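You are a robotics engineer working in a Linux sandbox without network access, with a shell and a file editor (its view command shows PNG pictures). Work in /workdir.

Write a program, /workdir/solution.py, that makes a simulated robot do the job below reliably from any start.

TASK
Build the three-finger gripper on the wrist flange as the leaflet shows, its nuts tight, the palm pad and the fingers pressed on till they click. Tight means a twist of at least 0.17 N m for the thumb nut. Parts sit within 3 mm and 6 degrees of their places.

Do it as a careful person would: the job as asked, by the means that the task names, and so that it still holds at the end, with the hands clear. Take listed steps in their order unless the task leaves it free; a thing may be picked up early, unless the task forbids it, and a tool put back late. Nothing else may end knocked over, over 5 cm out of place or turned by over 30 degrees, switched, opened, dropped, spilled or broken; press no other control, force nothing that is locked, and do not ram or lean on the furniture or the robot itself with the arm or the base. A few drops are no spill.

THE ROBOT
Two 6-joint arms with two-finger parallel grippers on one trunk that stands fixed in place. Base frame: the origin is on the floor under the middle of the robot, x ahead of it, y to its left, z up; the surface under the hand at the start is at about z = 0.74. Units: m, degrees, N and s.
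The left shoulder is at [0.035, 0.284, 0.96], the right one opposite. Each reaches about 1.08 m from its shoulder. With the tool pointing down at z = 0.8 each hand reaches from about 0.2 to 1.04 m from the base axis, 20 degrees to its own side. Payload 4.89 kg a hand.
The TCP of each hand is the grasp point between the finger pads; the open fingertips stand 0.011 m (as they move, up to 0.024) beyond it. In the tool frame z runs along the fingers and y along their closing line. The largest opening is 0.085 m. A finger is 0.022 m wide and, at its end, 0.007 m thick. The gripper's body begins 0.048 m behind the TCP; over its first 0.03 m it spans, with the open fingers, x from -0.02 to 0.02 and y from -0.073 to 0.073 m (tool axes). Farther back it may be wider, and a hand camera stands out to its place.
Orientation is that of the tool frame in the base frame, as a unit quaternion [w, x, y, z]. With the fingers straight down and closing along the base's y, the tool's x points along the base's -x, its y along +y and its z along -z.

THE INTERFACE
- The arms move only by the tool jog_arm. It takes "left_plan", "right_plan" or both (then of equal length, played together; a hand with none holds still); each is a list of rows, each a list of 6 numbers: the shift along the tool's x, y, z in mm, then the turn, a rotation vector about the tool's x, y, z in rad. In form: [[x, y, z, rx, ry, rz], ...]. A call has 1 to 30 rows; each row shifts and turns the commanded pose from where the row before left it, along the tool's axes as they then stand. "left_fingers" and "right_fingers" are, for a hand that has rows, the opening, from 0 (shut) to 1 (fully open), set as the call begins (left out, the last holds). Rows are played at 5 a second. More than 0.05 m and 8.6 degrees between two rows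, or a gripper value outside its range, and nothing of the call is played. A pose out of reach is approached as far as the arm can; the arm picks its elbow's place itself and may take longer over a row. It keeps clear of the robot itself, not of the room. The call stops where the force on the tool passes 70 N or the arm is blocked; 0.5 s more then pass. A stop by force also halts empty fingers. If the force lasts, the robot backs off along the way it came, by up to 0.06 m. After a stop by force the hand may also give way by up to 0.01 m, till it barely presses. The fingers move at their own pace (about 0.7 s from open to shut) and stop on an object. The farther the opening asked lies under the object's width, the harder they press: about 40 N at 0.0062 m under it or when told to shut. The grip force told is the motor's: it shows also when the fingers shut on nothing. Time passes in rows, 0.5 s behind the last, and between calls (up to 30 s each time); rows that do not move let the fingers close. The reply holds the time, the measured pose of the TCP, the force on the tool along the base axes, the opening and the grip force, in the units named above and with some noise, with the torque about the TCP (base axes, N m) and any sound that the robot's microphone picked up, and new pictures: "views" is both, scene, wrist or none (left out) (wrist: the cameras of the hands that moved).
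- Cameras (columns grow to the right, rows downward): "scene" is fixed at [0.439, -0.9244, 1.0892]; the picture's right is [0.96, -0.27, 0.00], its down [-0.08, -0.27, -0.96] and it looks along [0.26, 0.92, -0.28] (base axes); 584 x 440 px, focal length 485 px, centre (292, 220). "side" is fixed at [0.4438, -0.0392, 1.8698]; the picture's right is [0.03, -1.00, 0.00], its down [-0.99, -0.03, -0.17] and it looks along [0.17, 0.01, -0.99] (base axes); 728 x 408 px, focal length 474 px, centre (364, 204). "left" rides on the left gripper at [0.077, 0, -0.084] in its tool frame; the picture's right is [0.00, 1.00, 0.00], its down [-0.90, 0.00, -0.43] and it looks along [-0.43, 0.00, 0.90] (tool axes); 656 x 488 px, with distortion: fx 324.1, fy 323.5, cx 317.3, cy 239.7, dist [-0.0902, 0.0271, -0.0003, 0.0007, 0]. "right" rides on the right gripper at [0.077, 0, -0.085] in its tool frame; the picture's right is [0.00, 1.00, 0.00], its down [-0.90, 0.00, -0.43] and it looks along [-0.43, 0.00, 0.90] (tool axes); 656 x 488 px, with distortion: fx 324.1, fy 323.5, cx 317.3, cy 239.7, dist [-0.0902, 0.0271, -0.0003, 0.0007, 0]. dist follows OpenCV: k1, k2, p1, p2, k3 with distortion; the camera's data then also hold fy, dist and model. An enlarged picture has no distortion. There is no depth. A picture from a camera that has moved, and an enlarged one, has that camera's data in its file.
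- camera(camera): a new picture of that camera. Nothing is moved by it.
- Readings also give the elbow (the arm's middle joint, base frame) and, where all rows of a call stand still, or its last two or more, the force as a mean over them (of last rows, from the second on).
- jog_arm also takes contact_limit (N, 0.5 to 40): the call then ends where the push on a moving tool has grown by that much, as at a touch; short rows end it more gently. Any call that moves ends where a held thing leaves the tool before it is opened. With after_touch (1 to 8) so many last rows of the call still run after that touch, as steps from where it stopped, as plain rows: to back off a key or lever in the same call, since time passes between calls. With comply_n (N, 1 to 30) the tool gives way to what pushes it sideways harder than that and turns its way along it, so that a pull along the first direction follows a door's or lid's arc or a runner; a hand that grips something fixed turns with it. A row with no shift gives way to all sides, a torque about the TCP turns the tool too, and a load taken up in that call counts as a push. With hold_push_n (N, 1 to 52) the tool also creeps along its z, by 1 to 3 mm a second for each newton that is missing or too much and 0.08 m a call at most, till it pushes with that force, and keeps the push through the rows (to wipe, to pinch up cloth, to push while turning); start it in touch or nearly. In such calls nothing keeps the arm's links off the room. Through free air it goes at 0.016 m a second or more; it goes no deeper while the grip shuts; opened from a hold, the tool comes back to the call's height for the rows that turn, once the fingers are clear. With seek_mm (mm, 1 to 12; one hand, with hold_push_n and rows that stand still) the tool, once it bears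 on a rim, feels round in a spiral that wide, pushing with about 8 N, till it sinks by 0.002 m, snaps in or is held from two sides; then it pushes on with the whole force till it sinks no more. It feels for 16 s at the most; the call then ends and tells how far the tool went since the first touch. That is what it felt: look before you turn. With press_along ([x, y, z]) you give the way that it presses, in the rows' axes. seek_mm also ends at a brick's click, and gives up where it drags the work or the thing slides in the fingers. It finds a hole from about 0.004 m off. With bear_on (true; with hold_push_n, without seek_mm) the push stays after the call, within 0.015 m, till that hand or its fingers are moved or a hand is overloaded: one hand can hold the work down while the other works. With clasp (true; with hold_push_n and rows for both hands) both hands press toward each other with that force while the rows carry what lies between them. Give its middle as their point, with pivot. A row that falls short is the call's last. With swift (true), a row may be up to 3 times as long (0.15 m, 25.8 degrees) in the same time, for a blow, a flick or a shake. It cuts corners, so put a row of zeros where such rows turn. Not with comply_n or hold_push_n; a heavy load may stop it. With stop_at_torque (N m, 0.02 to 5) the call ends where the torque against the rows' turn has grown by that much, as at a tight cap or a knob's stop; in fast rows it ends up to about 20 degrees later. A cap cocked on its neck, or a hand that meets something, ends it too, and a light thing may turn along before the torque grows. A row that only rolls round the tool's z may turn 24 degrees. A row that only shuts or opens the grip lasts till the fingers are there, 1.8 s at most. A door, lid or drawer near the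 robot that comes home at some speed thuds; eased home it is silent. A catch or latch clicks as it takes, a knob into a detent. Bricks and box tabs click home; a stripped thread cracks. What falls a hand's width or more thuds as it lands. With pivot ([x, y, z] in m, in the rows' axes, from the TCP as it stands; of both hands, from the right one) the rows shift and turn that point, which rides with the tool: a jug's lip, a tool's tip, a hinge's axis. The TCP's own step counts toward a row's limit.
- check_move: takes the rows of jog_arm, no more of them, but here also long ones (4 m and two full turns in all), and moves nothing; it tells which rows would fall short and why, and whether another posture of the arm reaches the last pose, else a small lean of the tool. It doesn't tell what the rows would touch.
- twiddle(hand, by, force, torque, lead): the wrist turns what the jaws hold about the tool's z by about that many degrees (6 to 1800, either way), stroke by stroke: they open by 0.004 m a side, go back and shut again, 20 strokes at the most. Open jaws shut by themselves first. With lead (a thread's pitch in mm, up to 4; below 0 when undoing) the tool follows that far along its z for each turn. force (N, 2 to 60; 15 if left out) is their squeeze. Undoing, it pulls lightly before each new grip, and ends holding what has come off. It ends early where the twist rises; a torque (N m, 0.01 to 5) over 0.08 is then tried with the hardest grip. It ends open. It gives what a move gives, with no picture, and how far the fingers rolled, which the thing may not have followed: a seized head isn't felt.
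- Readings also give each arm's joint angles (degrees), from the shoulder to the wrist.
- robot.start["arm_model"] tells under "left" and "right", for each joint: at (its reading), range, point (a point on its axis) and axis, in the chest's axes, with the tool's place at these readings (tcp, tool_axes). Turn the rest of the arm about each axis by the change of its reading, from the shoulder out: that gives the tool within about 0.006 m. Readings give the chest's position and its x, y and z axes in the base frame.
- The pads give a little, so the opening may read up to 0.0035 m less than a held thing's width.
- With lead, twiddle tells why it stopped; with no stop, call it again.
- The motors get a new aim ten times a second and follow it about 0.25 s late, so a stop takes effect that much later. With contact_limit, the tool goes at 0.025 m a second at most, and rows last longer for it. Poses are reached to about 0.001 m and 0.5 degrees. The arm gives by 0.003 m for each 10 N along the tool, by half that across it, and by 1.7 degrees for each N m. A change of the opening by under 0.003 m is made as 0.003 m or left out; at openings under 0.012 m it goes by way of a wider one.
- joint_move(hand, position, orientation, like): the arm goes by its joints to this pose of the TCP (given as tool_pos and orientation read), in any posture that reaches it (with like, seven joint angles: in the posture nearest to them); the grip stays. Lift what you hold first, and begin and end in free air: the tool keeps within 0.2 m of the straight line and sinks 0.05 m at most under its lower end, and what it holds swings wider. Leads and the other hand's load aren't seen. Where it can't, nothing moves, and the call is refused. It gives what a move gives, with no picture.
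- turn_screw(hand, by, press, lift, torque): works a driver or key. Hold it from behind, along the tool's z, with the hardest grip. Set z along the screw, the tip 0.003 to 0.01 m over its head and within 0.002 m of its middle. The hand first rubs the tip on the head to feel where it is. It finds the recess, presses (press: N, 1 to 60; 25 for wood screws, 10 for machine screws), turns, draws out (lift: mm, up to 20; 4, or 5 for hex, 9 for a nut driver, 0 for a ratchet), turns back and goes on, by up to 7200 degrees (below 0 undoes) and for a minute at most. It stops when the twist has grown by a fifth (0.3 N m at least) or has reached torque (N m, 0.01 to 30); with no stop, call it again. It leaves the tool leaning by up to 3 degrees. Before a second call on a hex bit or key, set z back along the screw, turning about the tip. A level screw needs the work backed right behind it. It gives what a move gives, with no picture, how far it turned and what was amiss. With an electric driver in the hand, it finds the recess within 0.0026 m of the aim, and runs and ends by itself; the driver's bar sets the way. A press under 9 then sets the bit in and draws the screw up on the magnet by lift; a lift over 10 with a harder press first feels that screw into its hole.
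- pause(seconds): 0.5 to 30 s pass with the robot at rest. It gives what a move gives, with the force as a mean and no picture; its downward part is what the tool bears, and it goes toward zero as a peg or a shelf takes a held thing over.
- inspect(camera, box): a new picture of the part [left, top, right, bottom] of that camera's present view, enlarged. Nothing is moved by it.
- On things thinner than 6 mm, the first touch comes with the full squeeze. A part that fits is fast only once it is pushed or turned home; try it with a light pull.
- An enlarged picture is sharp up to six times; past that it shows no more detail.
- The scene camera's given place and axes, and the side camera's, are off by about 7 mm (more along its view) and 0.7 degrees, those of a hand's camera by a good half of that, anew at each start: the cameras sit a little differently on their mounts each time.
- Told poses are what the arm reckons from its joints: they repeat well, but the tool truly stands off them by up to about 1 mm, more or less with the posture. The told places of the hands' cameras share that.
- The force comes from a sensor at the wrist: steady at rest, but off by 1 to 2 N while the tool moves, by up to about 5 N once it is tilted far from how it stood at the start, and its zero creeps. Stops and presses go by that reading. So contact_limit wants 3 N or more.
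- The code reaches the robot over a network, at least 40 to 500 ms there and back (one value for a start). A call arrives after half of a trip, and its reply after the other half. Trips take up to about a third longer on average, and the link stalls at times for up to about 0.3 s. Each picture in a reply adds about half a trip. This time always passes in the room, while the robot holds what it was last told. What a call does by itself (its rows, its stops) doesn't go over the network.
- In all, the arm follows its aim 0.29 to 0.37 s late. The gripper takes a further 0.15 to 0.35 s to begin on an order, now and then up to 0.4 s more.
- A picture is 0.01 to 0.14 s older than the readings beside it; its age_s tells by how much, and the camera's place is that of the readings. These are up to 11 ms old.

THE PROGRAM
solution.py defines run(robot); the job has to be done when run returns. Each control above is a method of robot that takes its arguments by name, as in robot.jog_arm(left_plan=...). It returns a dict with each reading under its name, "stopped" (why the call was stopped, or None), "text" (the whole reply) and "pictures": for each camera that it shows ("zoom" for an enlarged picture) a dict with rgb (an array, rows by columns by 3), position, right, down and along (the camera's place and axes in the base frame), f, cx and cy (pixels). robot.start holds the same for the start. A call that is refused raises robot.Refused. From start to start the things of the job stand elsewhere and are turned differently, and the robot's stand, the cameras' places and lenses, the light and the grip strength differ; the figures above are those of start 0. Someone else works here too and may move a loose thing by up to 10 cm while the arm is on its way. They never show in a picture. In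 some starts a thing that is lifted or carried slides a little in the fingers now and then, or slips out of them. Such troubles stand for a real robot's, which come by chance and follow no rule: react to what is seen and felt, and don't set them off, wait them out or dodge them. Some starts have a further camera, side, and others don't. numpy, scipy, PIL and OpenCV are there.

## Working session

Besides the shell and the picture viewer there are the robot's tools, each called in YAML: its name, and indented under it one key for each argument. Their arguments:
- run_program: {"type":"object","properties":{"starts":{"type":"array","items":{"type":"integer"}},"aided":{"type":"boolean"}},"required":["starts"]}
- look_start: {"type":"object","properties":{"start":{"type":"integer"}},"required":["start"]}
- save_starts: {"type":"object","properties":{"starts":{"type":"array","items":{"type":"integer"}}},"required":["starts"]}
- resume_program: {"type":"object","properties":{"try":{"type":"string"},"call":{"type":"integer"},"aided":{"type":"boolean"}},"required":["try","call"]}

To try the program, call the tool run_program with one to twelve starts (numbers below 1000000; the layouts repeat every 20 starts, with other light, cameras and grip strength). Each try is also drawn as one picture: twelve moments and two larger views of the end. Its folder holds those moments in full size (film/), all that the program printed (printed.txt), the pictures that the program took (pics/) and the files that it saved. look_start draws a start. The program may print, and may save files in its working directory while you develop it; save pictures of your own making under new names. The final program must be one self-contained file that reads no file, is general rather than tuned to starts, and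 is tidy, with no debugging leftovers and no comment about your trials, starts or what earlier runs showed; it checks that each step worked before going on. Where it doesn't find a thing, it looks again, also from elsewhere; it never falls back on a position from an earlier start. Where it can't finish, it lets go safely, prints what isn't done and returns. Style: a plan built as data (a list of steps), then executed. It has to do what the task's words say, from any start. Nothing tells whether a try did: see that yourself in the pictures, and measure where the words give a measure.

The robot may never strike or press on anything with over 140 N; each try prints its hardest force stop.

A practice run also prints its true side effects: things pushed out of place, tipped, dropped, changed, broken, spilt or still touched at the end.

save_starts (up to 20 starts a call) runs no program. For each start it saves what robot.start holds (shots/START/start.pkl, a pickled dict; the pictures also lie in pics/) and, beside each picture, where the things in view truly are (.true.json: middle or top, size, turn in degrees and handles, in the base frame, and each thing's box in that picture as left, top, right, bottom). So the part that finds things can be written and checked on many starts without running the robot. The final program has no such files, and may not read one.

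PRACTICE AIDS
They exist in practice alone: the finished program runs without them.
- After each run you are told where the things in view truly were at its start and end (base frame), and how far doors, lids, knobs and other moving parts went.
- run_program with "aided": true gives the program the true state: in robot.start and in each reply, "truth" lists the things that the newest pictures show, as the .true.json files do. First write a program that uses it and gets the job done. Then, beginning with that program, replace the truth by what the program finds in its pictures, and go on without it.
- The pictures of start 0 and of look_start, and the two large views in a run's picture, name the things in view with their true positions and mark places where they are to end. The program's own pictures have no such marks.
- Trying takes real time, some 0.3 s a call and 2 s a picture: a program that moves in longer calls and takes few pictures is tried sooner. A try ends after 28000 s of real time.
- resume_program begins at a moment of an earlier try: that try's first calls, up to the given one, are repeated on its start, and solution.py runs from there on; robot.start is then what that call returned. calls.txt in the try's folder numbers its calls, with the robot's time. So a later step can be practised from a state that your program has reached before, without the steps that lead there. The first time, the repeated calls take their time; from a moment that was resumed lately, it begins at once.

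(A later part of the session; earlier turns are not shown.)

```bash
cd /workdir; cat src/d_arm.py src/f_grips.py
```

```text
# ----------------------------------------------------------------------------------------------------------- arms

STILL = [0.0] * 6
FULL_GAP = 0.085


def lean_and_turn(T):
    """A tool's orientation as a lean from the vertical (a rotation vector) and a turn about the vertical."""
    lean = swing(-Z, T[:3, 2])
    return lean, bearing(twist(np.r_[0, 0, 0, -lean])[:3, :3] @ T[:3, 1]) - 90


class Arm:
    """One arm: its readings, its kinematics, and its moves."""

    def __init__(self, robot, side):
        self.robot, self.side = robot, side
        self.sign = 1 if side == "left" else -1
        self.clicked = False                # whether a click has been heard during this arm's moves
        self.read(robot.start)
        self.aim = self.T                   # the commanded pose
        self.lens = robot.start["pictures"][side]
        self.camera = inv(self.T) @ camera_pose(self.lens)
        self.grey = np.zeros(2)             # the bench's redness and yellowness in this camera
        self.load = None                    # the thing in the jaws, with its pose in the tool frame
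        self.width = 0.0                    # how wide that thing is between the jaws
        model = robot.start["arm_model"][side]
        chest = pose(np.transpose(robot.start["chest axes"]), robot.start["chest position"])
        at = carry(chest, model["point"] + [model["tcp"]])
        across = chest[:3, :3] @ model["axis"][1]

        def span(i, j):
            return length(np.cross(at[j] - at[i], across))
        self.base, self.range = at[0], np.array(model["range"])[[0, 1, 3, 4, 5, 6]]
        self.upper, self.fore, self.link = span(1, 3), span(3, 4), span(5, 6) / math.sqrt(2)
        self.offset = (at[5] - at[0]) @ across
        self.hand = length(at[7] - at[6]) + self.link

    def read(self, reply):
        w, x, y, z = reply[self.side + "_orientation"]
        self.T = pose(Rotation.from_quat([x, y, z, w]).as_matrix(), reply[self.side + "_tool_pos"])
        self.gap = reply[self.side + "_finger_gap"]
        self.force = np.array(reply.get(self.side + "_mean force", reply[self.side + "_ft_force"]))  # dev
        self.clicked |= any(line.startswith("heard") and ("snap" in line or "click" in line)
                            for line in reply.get("text", "").splitlines())
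        self.joints = np.array(reply[self.side + "_joint angles"])[[0, 1, 3, 4, 5, 6]]
        self.reply = reply
        return reply

    def posture(self, T, spare=8):
        """The joint angles for a tool pose and balls (x, y, z, radius) round the wrist; None if it is out of reach."""
        z = T[:3, 2]
        wrist = T[:3, 3] - self.hand * z
        out = wrist - self.base
        if math.hypot(out[0], out[1]) < 0.25:
            return None
        pan = math.atan2(out[1], out[0]) - math.asin(self.offset / math.hypot(out[0], out[1]))
        ahead, across = np.array([math.cos(pan), math.sin(pan), 0]), np.array([-math.sin(pan), math.cos(pan), 0])
        link = unit(np.cross(z, across))
        u, v = (out - self.link * link) @ ahead, (out - self.link * link)[2]
        bend = (u * u + v * v - self.upper ** 2 - self.fore ** 2) / (2 * self.upper * self.fore)
        if abs(bend) >= 1:
            return None
        elbow = math.acos(bend)
        lift = math.atan2(u, v) - math.atan2(self.fore * math.sin(elbow), self.upper + self.fore * bend)
        roll = math.atan2(-T[:3, 0] @ np.cross(link, z), T[:3, 1] @ np.cross(link, z))
        q = np.degrees([-self.sign * pan, lift, elbow, lift + elbow + math.atan2(link[2], link @ ahead),
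                        math.acos(-self.sign * z @ across), self.sign * roll])
        if (q < self.range[:, 0] + spare).any() or (q > self.range[:, 1] - spare).any() or q[2] < 2 + 2 * spare:
            return None
        joint = wrist - self.link * link
        forearm = joint - self.offset * across
        balls = [(T[:3, 3] - 0.15 * z, 0.045), (wrist, 0.06), (wrist - 0.03 * z, 0.055), (joint, 0.06),
                 (joint - 0.03 * link, 0.055), (forearm, 0.06), (forearm - 0.3 * self.offset * across, 0.055)]
        return q, np.array([np.r_[p, r] for p, r in balls])

    def way(self, start, goal, step):
        """Poses from start to goal, turning the way round that the last joint allows."""
        (lean0, turn0), (lean1, turn1) = lean_and_turn(start), lean_and_turn(goal)
        turn = wrap(turn1 - turn0)
        ends = [self.posture(T, -3) for T in (start, goal)]
        if all(ends):
            change = ends[1][0] - ends[0][0]
            turn += 360 * round((self.sign * (change[5] - change[0]) - turn) / 360)
        swept = math.hypot(math.degrees(length(lean1 - lean0)), turn) * 1.1
        n = max(1, math.ceil(length(goal[:3, 3] - start[:3, 3]) / step), math.ceil(swept / 8))
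        return [twist(np.r_[(1 - s) * start[:3, 3] + s * goal[:3, 3], (1 - s) * lean0 + s * lean1])
                @ frame(rz=turn0 + s * turn) @ DOWN for s in np.arange(1, n + 1) / n]

    def ask(self, control, **arguments):
        try:
            return getattr(self.robot, control)(**arguments)
        except self.robot.Refused as refusal:
            raise Trouble(f"the robot refused {control}: {refusal}") from None

    def play(self, poses, gap=None, **options):
        """Plays a list of poses; tells whether they ran to their end."""
        if gap is not None:
            options[self.side + "_fingers"] = float(np.clip(gap / FULL_GAP, 0, 1))
        for i in range(0, len(poses), 30):
            batch, before = poses[i:i + 30], self.T
            rows = [(untwist(inv(a) @ b) * [1000, 1000, 1000, 1, 1, 1]).tolist() for a, b in zip([self.aim] + batch, batch)]
            stopped = self.read(self.ask("jog_arm", **{self.side + "_plan": rows}, **options))["stopped"]
            self.aim = self.T if stopped else batch[-1]
            if self.load and "left the tool" in str(stopped):
                self.read(self.ask("jog_arm", **{self.side + "_plan": [STILL] * 5, self.side + "_fingers": 0}))
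            if self.load and self.gap < self.width - 7.5 * MM:
                self.load, place = None, (self.T if stopped else before)[:3, 3]
                if self.gap > 3 * MM:       # the jaws have shut on something else, such as a stud
                    self.set_jaws(self.width + 6 * MM)
                    self.move(self.aim @ frame(-0.03 * Z), step=0.012)
                raise Dropped(place)
            if stopped:
                return False
        return True

    def set_jaws(self, gap):
        self.play([self.aim], gap)
        self.play([self.aim])

    def move(self, *goals, gap=None, step=0.04):
        """Goes through free air by way of the goals."""
        for _ in range(3):
            poses = []
            for goal in goals:
                poses += self.way(poses[-1] if poses else self.aim, goal, step)
            if not self.play(poses + [poses[-1]], gap):
                raise Trouble(f"the {self.side} arm was stopped")
            off, turn = apart(self.T, goals[-1])
            if off < 0.002 and turn < 1.2:
                return
            self.aim, goals = self.T, goals[-1:]
        raise Trouble(f"the {self.side} arm does not reach its pose")

    def feel(self, goal, back, distances, limit):
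        """Nears the goal by these distances (mm) till something pushes back this hard; tells whether the way was free."""
        poses = [shifted(goal, d * MM * back) for d in distances]
        free = self.play(self.way(self.aim, poses[0], 5 * MM) + poses[1:], contact_limit=limit)
        self.aim = self.T
        return free

    def push(self, force, seconds, **options):
        """Presses straight down for a while."""
        self.play([self.aim] * round(5 * seconds), hold_push_n=force, press_along=(-self.T[2, :3]).tolist(), **options)
        self.aim = self.T

    def twiddle(self, **options):
        self.read(self.ask("twiddle", hand=self.side, **options))
        self.aim = self.T
        return self.reply

    def meets_twist(self, torque):
        """Takes hold of what is between the jaws and turns it clockwise; tells whether it resists with this torque."""
        opening = self.gap
        if -self.sign * self.joints[5] > 110:
            self.move(self.aim @ frame(rz=-60))
        self.set_jaws(0)
        more = np.clip(torque - self.reply[self.side + "_ft_torque"][2], 0.05, torque + 0.05)
        self.play([self.aim @ frame(rz=turn) for turn in range(4, 44, 4)], stop_at_torque=float(more))
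        met = "torque grew" in str(self.reply["stopped"])
        self.set_jaws(opening)
        return met

    def look(self, points=None):
        """An enlarged picture of these points, or of all that the jaws leave in view."""
        height, width = self.lens["rgb"].shape[:2]
        box = np.array([0.2 * width, 0, 0.77 * width, 0.57 * height])
        if points is not None:
            local = carry(inv(self.T @ self.camera), points)
            xy = np.clip(local[:, :2] / np.maximum(local[:, 2:], 0.02), -1, 1)
            squeeze = 1 + self.lens.get("dist", [0])[0] * np.sum(xy * xy, 1, keepdims=True)
            uv = xy * squeeze * self.lens["f"] + [self.lens["cx"], self.lens["cy"]]
            half = np.array([width, height]) * np.clip(np.max((np.ptp(uv, axis=0) + 20) / [width, height]), 1 / 6, 1) / 2
            middle = np.clip((uv.min(0) + uv.max(0)) / 2, half, [width, height] - half)
            box = np.r_[middle - half, middle + half]
        reply = self.ask("inspect", camera=self.side, box=[int(round(v)) for v in box])
        return View(reply["pictures"]["zoom"], self)


# ---------------------------------------------------------------------------------------------------------- grips

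@dataclass
class Hold:
    """Two faces to take a thing by: the point between them, the jaws' turns, the width, and how far the tips pass it."""
    point: tuple
    turns: tuple
    width: float
    past: float
    builds: tuple = ()      # the tool's tilts at which the thing can be built in from this hold
    skew: float = 0
    aside: float = 0        # how far off the pads' middle the point lies, for a grip with their corners
    cost: float = 0


@dataclass(eq=False)
class Grip:
    T: np.ndarray           # the tool's pose in the thing's frame
    width: float
    builds: bool
    cost: float


ROUND, ACROSS, ALONG = tuple(range(0, 360, 15)), (0, 180), (90, 270)
HOLDS = {
    "servo": [Hold((1, 0, 20), ACROSS, 28, 8, (0,)), Hold((12, 0, 14), ACROSS, 28, 5), Hold((12, 0, 14), ALONG, 46, 5)],
    "sleeve": [Hold((0, 0, 18), ROUND, 18, 7, (0,)), Hold((0, 0, 14), ROUND[::3], 18, 5)],
    "guide": [Hold((*carry(frame(rz=a), (49, 0, 0))[:2], 17), (a + side,), 32, 9, (0,), cost=0.5 * (side == 0))
              for a in (0, 120, 240) for side in ACROSS],
    "cam": [Hold((0, 0, 12.5), ROUND, 21.9, 5, (0,))],
    "slider": [Hold((0, 0, 17), ALONG, 14, 4, (0, 15, -15)), Hold((0, 0, 17), ACROSS, 16, 3.3, (0,), cost=0.3),
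               Hold((-3, 0, 6), ALONG, 38, 4), Hold((-3, 0, 7), ACROSS, 20, 4)],
    "cover": [Hold((0, 0, 14), ROUND, 20, 6.5, (0,))],
    "nut": [Hold((0, 0, 12.5), ROUND, 23.2, 7, (0,)), Hold((0, 0, 10), ROUND, 23.2, 0.8, aside=2.7, cost=2)],
    "pad": [Hold((0, 0, 8), ROUND, 31, 4.5, (0,)), Hold((0, 0, 8), ROUND, 31, 2, aside=6, cost=1.5)],
    "finger": [Hold((3, 0, 58), ACROSS, 17.9, 11, (0,)), Hold((3, 0, 30), ACROSS, 17.9, 5, cost=0.5),
               Hold((0.4, 0, 11), ALONG, 21, 0, skew=3.5),
               Hold((0.4, 0, 8), ALONG, 21, 6, skew=2), Hold((4, 0, 32), ALONG, 20, 6, skew=8, cost=1)],
}
STAND_OFF = 55 * MM
MOST_TILT = 56


@lru_cache(maxsize=None)
def grips_of(kind):
    """All grips on such a thing in which the hand touches it with the pads alone."""
    shape, grips = SHAPES[kind], []
    points = np.concatenate([shape.cloud(), shape.points[::2]])
    for hold in HOLDS[kind]:
        middles, halves = hand_boxes(round(hold.width + 3))
        offsets = [(hold.aside, 0), (-hold.aside, 0)] if hold.aside else [(0, 0), (0, 2.5), (0, 5)]
        for turn, tilt, (aside, shy) in itertools.product(hold.turns, range(-180, 180, 15), offsets):
            T = (frame(np.multiply(hold.point, MM), ry=hold.skew) @ frame(rz=turn) @ frame(ry=tilt) @ DOWN
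                 @ frame((aside * MM, 0, (hold.past - shy) * MM - fingertip(hold.width * MM))))
            if abs(tilt) < MOST_TILT or len(RESTS[kind]) > 1:
                if box_gaps(carry(inv(T), points), middles, halves).min() > 0.25 * MM:
                    grips.append(Grip(T, hold.width * MM, tilt in hold.builds, hold.cost + 0.06 * shy ** 2))
    return grips


def tilt_of(T):
    return angle(T[:3, 2], -Z)


def handling(arm, tool, width, ways, points, least=1.2 * MM):
    """The cost of having the jaws round this width here and leaving along the ways, and the opening to use."""
    if arm.posture(tool) is None:
        return math.inf, None
    rel = points - tool[:3, 3]
    points = points[np.linalg.norm(rel[:, :2], axis=1) < 0.1 + 1.3 * (points[:, 2] - BENCH)]
    for play in (10 * MM, 6 * MM):
        at = tool @ frame((fingertip(width) - fingertip(width + play)) * Z)
        tips, body = room_for(arm, at, width + play, points)
        for way, share in itertools.product(ways, (1, 0.6, 0.3)):
            if min(tips, body) > 0:
                tips, body = np.minimum((tips, body), room_for(arm, shifted(at, share * way), width + play, points))
        if tips > least and body > 2 * least:
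            joints = arm.posture(at)[0]
            return (2 * max(0, 1 - tips / (5 * MM)) ** 2 + 3 * max(0, 1 - body / (12 * MM)) ** 2 + (play < 8 * MM)
                    + 0.5 * (joints[5] / 150) ** 4 + 2 * max(0, 1 - joints[2] / 45, joints[2] / 15 - 9.7)), width + play
    return math.inf, None


@dataclass
class Move:
    """One pick and place."""
    thing: Thing
    arm: Arm
    grip: Grip
    opening: float
    target: np.ndarray
    builds: bool


class Planner:
    """Plans how a loose thing gets to one of its seats, by way of free spots on the bench where that is needed."""

    def __init__(self, bench, thing, seats=(), entry=0.0):
        self.bench, self.thing, self.seats, self.entry = bench, thing, seats, entry
        self.points = bench.obstacles(but=thing)
        self.costs = {}
        self.effort = 0

    def cost(self, arm, tool, width, rise):
        key = (arm.side, width, rise, *np.round(tool[:3].ravel() * 2000).astype(int))
        if key not in self.costs:
            self.costs[key] = handling(arm, tool, width, [-STAND_OFF * tool[:3, 2], rise * Z], self.points)
        return self.costs[key]

    def moves(self, start, targets, builds):
        """The moves from this pose to one of the targets, the best first."""
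        queue, rise, ups = [], self.bench.rise(Thing(self.thing.kind, start)), np.array(targets)[:, 2, :3]
        self.effort += 1
        for grip in grips_of(self.thing.kind):
            pick = start @ grip.T
            if (grip.builds or not builds) and tilt_of(pick) < MOST_TILT:
                tilts = np.degrees(np.arccos(np.clip(-ups @ grip.T[:3, 2], -1, 1)))
                for arm, k in itertools.product(self.bench.arms, np.flatnonzero(tilts < MOST_TILT)):
                    cost = (grip.cost + (tilt_of(pick) / 45) ** 2 + (tilts[k] / (20 if builds else 45)) ** 2
                            - 2 * arm.sign * pick[1, 3] + 0.3 * (arm is not self.bench.busy))
                    queue.append((cost, len(queue), arm, grip, targets[k], None))
        heapq.heapify(queue)
        while queue:
            cost, n, arm, grip, target, opening = heapq.heappop(queue)
            if opening:
                yield Move(self.thing, arm, grip, opening, target, builds)
                continue
            taking, opening = self.cost(arm, start @ grip.T, grip.width, rise)
            failures = sum(a is arm and np.less(apart(T, start @ grip.T), (0.02, 20)).all() for a, T in self.bench.failed)
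            if opening and failures < 2:
                putting, fits = self.cost(arm, target @ grip.T, grip.width, self.entry + 0.015 if builds else 0.03)
                if fits:
                    heapq.heappush(queue, (cost + taking + putting + failures, n, arm, grip, target, opening))

    @cached_property
    def spots(self):
        """Roomy places on the bench, the handiest first."""
        bench = self.bench
        taken = bench.footprints(bench.others(self.thing))
        taken[tuple(np.round((bench.clutter - MAP[0, 0])[:, :2] / CELL).astype(int).T)] = True
        room, radius = distance_transform_edt(~taken) * CELL, self.thing.shape.radius
        cost = (-12 * np.minimum(room - radius, 0.07) + 2 * np.maximum(abs(np.linalg.norm(MAP[..., :2], axis=2) - 0.62), 0.1)
                + 0.7 * np.linalg.norm(MAP - self.thing.middle, axis=2))
        cost[(room < radius + 0.012) | (distance_transform_edt(bench.top) * CELL < radius + 0.02)
             | (np.linalg.norm(MAP - bench.built[0].middle, axis=2) < 0.13 + radius)] = math.inf
        spots = []
        while len(spots) < 4 and cost.min() < math.inf:
            spots.append(MAP[np.unravel_index(cost.argmin(), cost.shape)])
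            cost[np.linalg.norm(MAP - spots[-1], axis=2) < 0.08] = math.inf
        return spots

    def lays(self, rests):
        """For each of the rests and each spot, the thing's poses there at all turns."""
        return ([frame(spot, rz=turn) @ rest for turn in range(0, 360, 30)] for rest in rests for spot in self.spots)

    def stagings(self, start, last):
        """Moves to a free spot, first those that leave the thing the most upright; the last leaves it fit to build in."""
        kind = self.thing.kind
        rests = [rest for rest in sorted(RESTS[kind], key=lambda rest: -rest[2, 2])
                 if not last or any(g.builds and tilt_of(rest @ g.T) < MOST_TILT for g in grips_of(kind))]
        for targets in self.lays(rests):
            tried = []
            for move in self.moves(start, targets, False):
                if not any(move.target is target for target in tried):
                    tried.append(move.target)
                    yield move
                if len(tried) == 3:
                    break

    def first_move(self, start, stops):
        """The first move of a way to a seat with so many stops on the bench; None if there is none."""
        if stops == 0:
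            return next(self.moves(start, self.seats, True), None)
        for move in itertools.islice(self.stagings(start, stops == 1), 24):
            if self.effort > 400:
                break
            if self.first_move(move.target, stops - 1):
                return move

    def onward(self, stops):
        self.effort = 0
        return self.first_move(self.thing.T, stops)

    def aside(self):
        """A move that just takes the thing to a free spot; None if there is none."""
        return next(self.stagings(self.thing.T, False), None)

    def resting_place(self, arm):
        """A free spot's pose for the thing that this arm holds; None if it can't be set down."""
        def cost(target):
            tool = target @ inv(arm.load.T)
            return self.cost(arm, tool, arm.width, 0.03)[0] + (tilt_of(tool) / 45) ** 2 + apart(tool, arm.T)[1] / 400
        targets = [T for turns in self.lays(RESTS[self.thing.kind]) for T in turns if tilt_of(T @ inv(arm.load.T)) < 60]
        return min((T for T in targets if cost(T) < math.inf), key=cost, default=None)
```

```bash
cd /workdir; cat src/e_bench.py
```

```text
# ---------------------------------------------------------------------------------------------------------- bench

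SIGHT = unit([-0.146, 0, 0.989])        # a line of sight, in the tool frame, that passes well clear of the jaws
SURVEY = [(0.44, 0.36), (0.44, 0.12), (0.66, 0.12), (0.86, 0.12), (0.88, 0.36), (0.66, 0.36)]
CALIBRATION = [(0, 0, 0, 0.34), (0, 0, 24, 0.25), (75, 22, 0, 0.25), (140, 0, 0, 0.24), (0, 0, -20, 0.26),
               (-75, -22, 0, 0.25), (-140, 0, 12, 0.24)]        # the hand's turn, its two tilts, and its distance
ROUNDS = [(0, 0, 12, 0.33), (110, 18, -10, 0.31), (-110, -18, -10, 0.31)]       # standpoints round the flange, likewise
SEARCH_ORDER = ["guide", "cover", "cam", "slider", "servo", "finger", "pad", "nut", "sleeve"]
LYING = (4, 4, 1.5, 4, 4, 6)            # how far a loose thing may be off its last pose, in mm and degrees
FLAT = (4, 4, 0.05, 0.05, 0.05, 3)
CARRY = 35 * MM                         # how high a load is carried over the bare bench
CELL = 5 * MM
MAP = np.stack(np.meshgrid(np.arange(0.2, 1.3, CELL), np.arange(-0.8, 0.8, CELL), [BENCH], indexing="ij"), -1)[:, :, 0]
JAWS = [0, 1, 6, 7]                     # which of the hand's boxes are the fingertips


def around(thing, margin):
    """Points that span the thing and a margin."""
    return (carry(thing.T, thing.shape.corners[::3])[:, None] + margin * np.r_[np.eye(3), -np.eye(3)]).reshape(-1, 3)


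def box_gaps(points, middles, halves):
    """How far each box stays from the points, up to 20 mm."""
    points = points[((points > (middles - halves).min(0) - 0.02) & (points < (middles + halves).max(0) + 0.02)).all(1)]
    outside = np.maximum(abs(points[:, None] - middles) - halves, 0)
    return np.sqrt(np.einsum("ijk,ijk->ij", outside, outside).min(0, initial=0.02 ** 2))


def room_for(arm, T, gap, points, load=None, spare=8):
    """How far the fingertips, and the rest with the load, stay from the points and the bench; below 0 out of reach."""
    posture = arm.posture(T, spare)
    if posture is None or arm.sign * T[1, 3] < -0.22:
        return -1, -1
    middles, halves = hand_boxes(round(gap / MM))
    points = points[abs(points[:, :2] - T[:2, 3]).max(1) < 0.4]
    gaps = np.minimum(box_gaps(carry(inv(T), points), middles, halves),
                      T[2, 3] + middles @ T[2, :3] - halves @ abs(T[2, :3]) - BENCH)
    if load is not None:
        at, shape = T @ load.T, load.shape
        sides = box_gaps(carry(inv(at), points), shape.middle[None], np.ptp(shape.corners, axis=0)[None] / 2)
        gaps = np.r_[gaps, sides, carry(at, shape.corners)[:, 2].min() - BENCH]
    balls = posture[1]
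    lowest = (balls[:, 2] - balls[:, 3]).min()
    tall = points[points[:, 2] > lowest - 0.02]
    wrist = (np.linalg.norm(tall[:, None] - balls[:, :3], axis=2) - balls[:, 3]).min(initial=lowest - BENCH)
    return gaps[JAWS].min(), min(np.delete(gaps, JAWS).min(), wrist)


class Bench:
    """What stands where, and the means to look at it and to get about in it."""

    def __init__(self, robot, needed):
        self.arms = [Arm(robot, "right"), Arm(robot, "left")]
        self.busy = None                    # the arm that worked last
        self.failed = []                    # arms and tool poses with which a pick went wrong
        self.needed = needed                # how many of each kind are not yet built in
        self.fixtures, self.built, self.loose = [], [], []
        self.clutter = np.zeros((0, 3))     # points that stand for all that is on the bench and has no model
        self.top = np.zeros(MAP.shape[:2], bool)
        self.first_views = []               # the bench as it was at first

    @property
    def things(self):
        return self.fixtures + self.built + self.loose

    def obstacles(self, but=None):
        return np.concatenate([self.clutter] + [t.cloud() for t in self.things if t is not but])

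    def others(self, thing):
        return [t for t in self.things if t is not thing]

    def off_axis(self, points):
        """How far the nearest of the points is from the flange's axis."""
        return np.linalg.norm((points - self.built[0].T[:3, 3]).reshape(-1, 3)[:, :2], axis=1).min()

    def rise(self, thing):
        """How far the thing has to be lifted to come clear of the built parts round it."""
        points = np.concatenate([t.cloud() for t in self.built])
        near = np.linalg.norm((points - thing.middle)[:, :2], axis=1) < thing.shape.radius
        return max(0.03, points[near, 2].max(initial=0) + 0.012 - thing.cloud()[:, 2].min())

    # Getting about

    def route(self, arm, start, goal, gap):
        """Poses to pass on the way to the goal that keep the hand and its load clear; None if there are none."""
        points = self.obstacles()

        def room(T):
            return min(room_for(arm, T, gap, points, arm.load, 4))

        def roomy(T, share):
            wanted = min(r + 0.15 * length(T[:3, 3] - end[:3, 3]) - MM for end, r in ends)
            return room(T) >= share * np.clip(wanted, 0, 15 * MM)

        def clear(a, b, share=1):
            return all(roomy(T, share) for T in arm.way(a, b, 0.02 * share))

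        def raised(T, z, pull):
            return shifted(T, max(z - T[2, 3], 0) * Z + pull * unit((arm.base - T[:3, 3]) * [1, 1, 0]))

        def lowest(T):
            sink = carry(T @ arm.load.T, arm.load.shape.corners)[:, 2].min() - BENCH - CARRY
            return next((T[2, 3] + z for z in np.arange(0, 0.2, 8 * MM) - sink if roomy(shifted(T, z * Z), 1)), 2.0)
        ends = [(T, room(T)) for T in (start, goal)]
        if arm.load:        # a load stays low, so that it has no long way to fall
            line = [start] + arm.way(start, goal, 0.02)
            least, k = maximum_filter([start[2, 3], *map(lowest, line[1:-1]), goal[2, 3]], 3), np.arange(len(line))
            stops = [shifted(T, (np.max(least - 0.02 * abs(k - i)) - T[2, 3]) * Z) for i, T in enumerate(line)] + [goal]
            if all(clear(a, b, 0.55) for a, b in zip([start] + stops, stops)):
                return stops
        if clear(start, goal):
            return [goal]
        for z, pull in sorted(itertools.product(BENCH + np.arange(0.07, 0.32, 0.03), (0, 0.06, 0.14)), key=sum):
            ups = [next((W for W in (raised(T, z, 0), raised(T, z, pull)) if room(W) > 0 and clear(T, W)), None)
                   for T in (start, goal)]
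            if all(W is not None for W in ups):
                stops = [ups[0], raised(start, z, pull), raised(goal, z, pull), ups[1]]
                if all(map(clear, stops, stops[1:])):
                    return stops + [goal]

    def travel(self, arm, goal, gap=None):
        """Takes the hand to the goal through free air, with the other arm out of the way."""
        for other in self.arms:
            if other is not arm and apart(other.T, self.parking(other))[0] > 0.01:
                self.go(other, self.parking(other))
        self.busy = arm
        self.go(arm, goal, gap)

    def go(self, arm, goal, gap=None):
        stops = self.route(arm, arm.aim, goal, max(arm.gap, gap or 0))
        if stops is None:
            raise Trouble(f"the {arm.side} hand has no clear way")
        arm.move(*stops, gap=gap, step=0.03 if arm.load else 0.04)

    def back_off(self, arm):
        """Draws the hand straight out of a tight place, and lets go of what holds it back."""
        for _ in range(5):
            if not 0 <= min(room_for(arm, arm.T, arm.gap, self.obstacles(), arm.load, 0)) < 3 * MM:
                break
            if not arm.feel(arm.T, Z if arm.load else -arm.T[:3, 2], (4, 8, 12, 16, 20), 15):
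                arm.load = None
                arm.set_jaws(arm.gap + 8 * MM)

    @staticmethod
    def parking(arm):
        return frame((0.45, 0.5 * arm.sign, BENCH + 0.34)) @ DOWN

    # Looking

    def look_from(self, arm, target, distance, turns=(0,), tilt=(0, 0)):
        """Aims the hand's camera at the target; tells whether there was a pose to do it from."""
        points, outward = self.obstacles(), frame(rz=bearing(target - arm.base))
        for lean, turn in itertools.product(range(0, 41, 8), turns):
            T = outward @ frame(ry=-lean) @ inv(outward) @ frame(rx=tilt[0], ry=tilt[1]) @ frame(rz=turn) @ DOWN
            sight = T[:3, :3] @ SIGHT
            T[:3, 3] = target + sight * distance / sight[2] - T[:3, :3] @ arm.camera[:3, 3]
            if min(room_for(arm, T, arm.gap, points)) > 15 * MM and self.route(arm, arm.aim, T, arm.gap):
                self.travel(arm, T)
                return True
        return False

    def arms_for(self, place):
        """The arms, first the one that has the shorter way to this place."""
        return sorted(self.arms, key=lambda arm: length(arm.T[:3, 3] - place) - 0.5 * arm.sign * place[1])

    def sweep(self, shift=(0, 0)):
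        """Views of the whole bench."""
        views = []
        for arm in sorted(self.arms, key=lambda arm: -apart(arm.T, self.parking(arm))[0]):
            for x, y in SURVEY:
                if self.look_from(arm, np.array([x + shift[0], arm.sign * (y + shift[1]), BENCH]), 0.39):
                    views.append(arm.look())
        return views

    def survey(self):
        """Finds the flange, calibrates both cameras on it, and maps the bench."""
        views = []
        for shift in ((0, 0), (0.08, -0.12), (-0.08, 0.12)):
            views += self.sweep(shift)
            for arm in self.arms:
                tints = np.concatenate([tints_of(v.image[::8, ::8]).reshape(-1, 3) for v in views if v.arm is arm])
                arm.grey = np.median(tints[tints[:, 2] > math.log(60), :2], 0)
            flanges = [t for arm in self.arms for t in find([v for v in views if v.arm is arm], "flange", 1, [])]
            self.built = sorted((t for t in flanges if t.score > 0.45), key=lambda t: -t.score)[:1]
            if self.built:
                break
        else:
            raise GiveUp("the wrist flange is nowhere to be seen")
        self.first_views = views[:2 * len(SURVEY)]
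        for arm in sorted(self.arms, key=lambda arm: -apart(arm.T, self.parking(arm))[0]):
            flange = self.built[0]
            close = [arm.look(carry(flange.T, flange.shape.corners)) for turn, *tilt, distance in CALIBRATION
                     if self.look_from(arm, carry(flange.T, 20 * MM * Z), distance, (turn, turn / 2), tilt)]
            self.built = [calibrate(arm, close, flange)]
            views += close[:1]
        self.fixtures = [refitted(views, Thing("rack", level(t.T, BENCH)), FLAT, 4 * MM)
                         for t in find(views, "rack", 1, self.things)[:1] if t.score > 0.42]
        self.chart(views)
        self.take_stock(views)
        self.search()

    def take_stock(self, views, fallen=False, floors=(BENCH,)):
        """Looks again at the loose things that the views don't bear out, and looks in them for all that are missing."""
        for thing in list(self.loose):
            seen = rated(views, refitted(views, thing, LYING, 3 * MM, self.things, most=300), self.others(thing))
            if seen.shown and seen.score < 0.42:
                print("   doubts", thing.kind, thing.middle.round(3), seen.score)  # dev
                self.loose.remove(thing)
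                self.confirm(thing)
        doubtful = []
        for kind, missing in self.missing().items():
            found = find(views, kind, missing, self.things, fallen, floors)
            print("   found", kind, [(t.middle.round(3).tolist(), round(float(t.score), 2)) for t in found[:missing + 2]])  # dev
            if fallen: keep(views, self, kind)  # dev
            sure = [t for t in found if t.score > 0.7 and not fallen and sum(t.score > 0.62 for t in found) <= missing]
            doubtful += [t for t in found[:missing + 2] if t not in sure]
            for thing in sure:
                self.note(thing)
        for thing in sorted(doubtful, key=lambda t: -t.score):
            if thing.kind in self.missing() and not any(overlap(thing, t) for t in self.things):
                self.confirm(thing)

    def confirm(self, thing):
        """Takes a close look at what may be a part."""
        for arm in self.arms_for(thing.middle):
            if self.look_from(arm, thing.middle, 0.23, (0, 60, -60, 120, -120)):
                seen = self.sight(arm.look(around(thing, 30 * MM)), thing)
                if seen:
                    self.note(seen)
                return

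    def sight(self, view, thing):
        """The loose thing as a close view shows it, or None if it is not there."""
        others, guesses, rests = self.others(thing), [thing], RESTS[thing.kind]
        view.discount(others)
        for widely in (False, True):
            if widely:
                floor = max(BENCH, thing.cloud()[:, 2].min())
                places = [p for p, _ in likely_places([view], thing.kind, others, range(len(rests)), {BENCH, floor})[:2]]
                guesses = [t for place in [np.r_[thing.middle[:2], floor], *places]
                           for t in likely_poses(view, thing.kind, place, rests, 4)]
            free = max((examined(view, t, LYING, others) for t in guesses), key=lambda t: t.merit)
            free = examined(view, free, LYING, others, reach=MM)
            flat = examined(view, laid_flat(free), (4, 4, 0.05, 0.03, 0.03, 6), others, reach=1.5 * MM)
            leeway = 0.15 if free.cloud()[:, 2].min() < BENCH - 1.5 * MM else 0.04 * (apart(flat.T, free.T)[0] < 3 * MM)
            best = flat if flat.score > free.score - leeway else free
            print(f"   sight {thing.kind} {free.score:.2f} flat {flat.score:.2f} moved", six(inv(thing.T) @ best.T), "free-flat", six(inv(flat.T) @ free.T))  # dev
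            debug(view, [best], others, "sight")  # dev
            if best.score > 0.58:
                return best

    def note(self, thing):
        self.loose.append(thing)
        away = np.linalg.norm((self.clutter - thing.middle)[:, :2], axis=1)
        self.clutter = self.clutter[away > thing.shape.radius + 20 * MM]

    def missing(self):
        counts = {kind: n - sum(t.kind == kind for t in self.loose) for kind, n in self.needed.items()}
        return {kind: counts[kind] for kind in SEARCH_ORDER if counts.get(kind, 0) > 0}

    def search(self, place=None):
        """Looks for what is missing: for changes near the place, on the flange, for any changes, then all over afresh."""
        stages = [self.search_flange, partial(self.search_changes, self.first_views),
                  partial(self.search_bench, (0.04, 0.05)), partial(self.search_bench, (-0.05, -0.07))]
        if place is not None:
            near = sorted(self.first_views, key=lambda v: length(v.pixels(np.r_[place[:2], BENCH]) - v.size / 2))[:3]
            stages.insert(int(self.off_axis(place) < 0.06), partial(self.search_changes, near))
        for stage in stages:
            if self.missing():
                print("   searching", self.missing(), getattr(stage, "func", stage).__name__, place, "cpu", round(time.process_time()))  # dev
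                stage()

    def search_changes(self, earlier_views):
        views = []
        for earlier in sorted(earlier_views, key=lambda v: (v.arm is not self.busy, v.arm.side)):
            if self.route(earlier.arm, earlier.arm.aim, earlier.tool, earlier.arm.gap):
                self.travel(earlier.arm, earlier.tool)
                views.append(earlier.arm.look())
                views[-1].keep_to_changes(earlier)
        self.take_stock(views, True)

    def search_flange(self):
        flange, views = self.built[0], []
        arm = self.arms_for(flange.middle)[0]
        for turn, *tilt, distance in ROUNDS:
            if self.look_from(arm, flange.middle, distance, (turn, turn / 2), tilt):
                views.append(arm.look())
                views[-1].keep_to(carry(flange.T, np.r_[circle(130, 0), circle(100, 110)] * MM))
        self.take_stock(views, True, BENCH + np.arange(0, 0.09, 0.014))

    def search_bench(self, shift):
        self.take_stock(self.sweep(shift), True)

    def chart(self, views):
        """Marks the bare bench, finds the leaflet's stand, and takes whatever else is on the bench for clutter."""
        bare, pale = np.zeros((2, *MAP.shape[:2]), bool)
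        for view in views:
            red, yellow, light = np.moveaxis(tints_of(view.image) - view.grey, 2, 0)
            plain = (abs(red) < 0.1) & (abs(yellow) < 0.11) & (light > -0.5) & (light < 0.3)
            plain &= cv2.blur(np.linalg.norm(view.field(), axis=2), (5, 5)) < 0.2
            masks = sample(np.dstack([plain, (light > 0.2) & (abs(red) < 0.25)]).astype(np.float32), view.pixels(MAP))
            bare |= (masks[..., 0] > 0.9) & view.covers(MAP)
            pale |= (masks[..., 1] > 0.5) & view.covers(MAP)
        patches = label(binary_opening(bare, iterations=2))[0]
        bare &= binary_dilation(patches == np.bincount(patches[patches > 0]).argmax(), iterations=3)
        top = cv2.fillConvexPoly(np.zeros(bare.shape, np.uint8), cv2.convexHull(np.argwhere(bare)[:, ::-1]), 1) > 0
        covered = top & ~bare & ~binary_dilation(self.footprints(self.things), iterations=2)
        patches, count = label(binary_opening(binary_closing(covered, iterations=2), iterations=5))
        if count:
            self.find_leaflet(views, MAP[patches == np.bincount(patches[pale], minlength=2)[1:].argmax() + 1])
        covered &= ~binary_dilation(self.footprints(self.fixtures), iterations=4)
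        heights = np.minimum(3 * CELL * distance_transform_edt(covered), 0.1)
        self.clutter = np.concatenate([(MAP + z * Z)[::2, ::2][heights[::2, ::2] > z] for z in np.arange(0.016, 0.1, 0.012)])
        self.top = binary_erosion(top, iterations=3)

    def find_leaflet(self, views, patch):
        """Fits the leaflet's stand to the near edge of the patch of bench that it covers."""
        rows = np.unique(patch[:, 1])
        if len(rows) * CELL > 0.3:
            front = np.array([patch[patch[:, 1] == y, 0].min() for y in rows])
            slope, x = siegelslopes(front, rows)
            y = np.mean(rows[abs(front - x - slope * rows) < 0.015][[0, -1]])
            guess = Thing("leaflet", frame((x + slope * y, y, BENCH), rz=-math.degrees(math.atan(slope))))
            self.fixtures.append(refitted(views, guess, (10, 20, 0.1, 0.1, 0.1, 3), 10 * MM))

    @staticmethod
    def footprints(things):
        mask = np.zeros(MAP.shape[:2], np.uint8)
        for thing in things:
            cells = np.round((carry(thing.T, thing.shape.corners) - MAP[0, 0])[:, 1::-1] / CELL).astype(np.int32)
            cv2.fillConvexPoly(mask, cv2.convexHull(cells), 1)
        return mask > 0
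```

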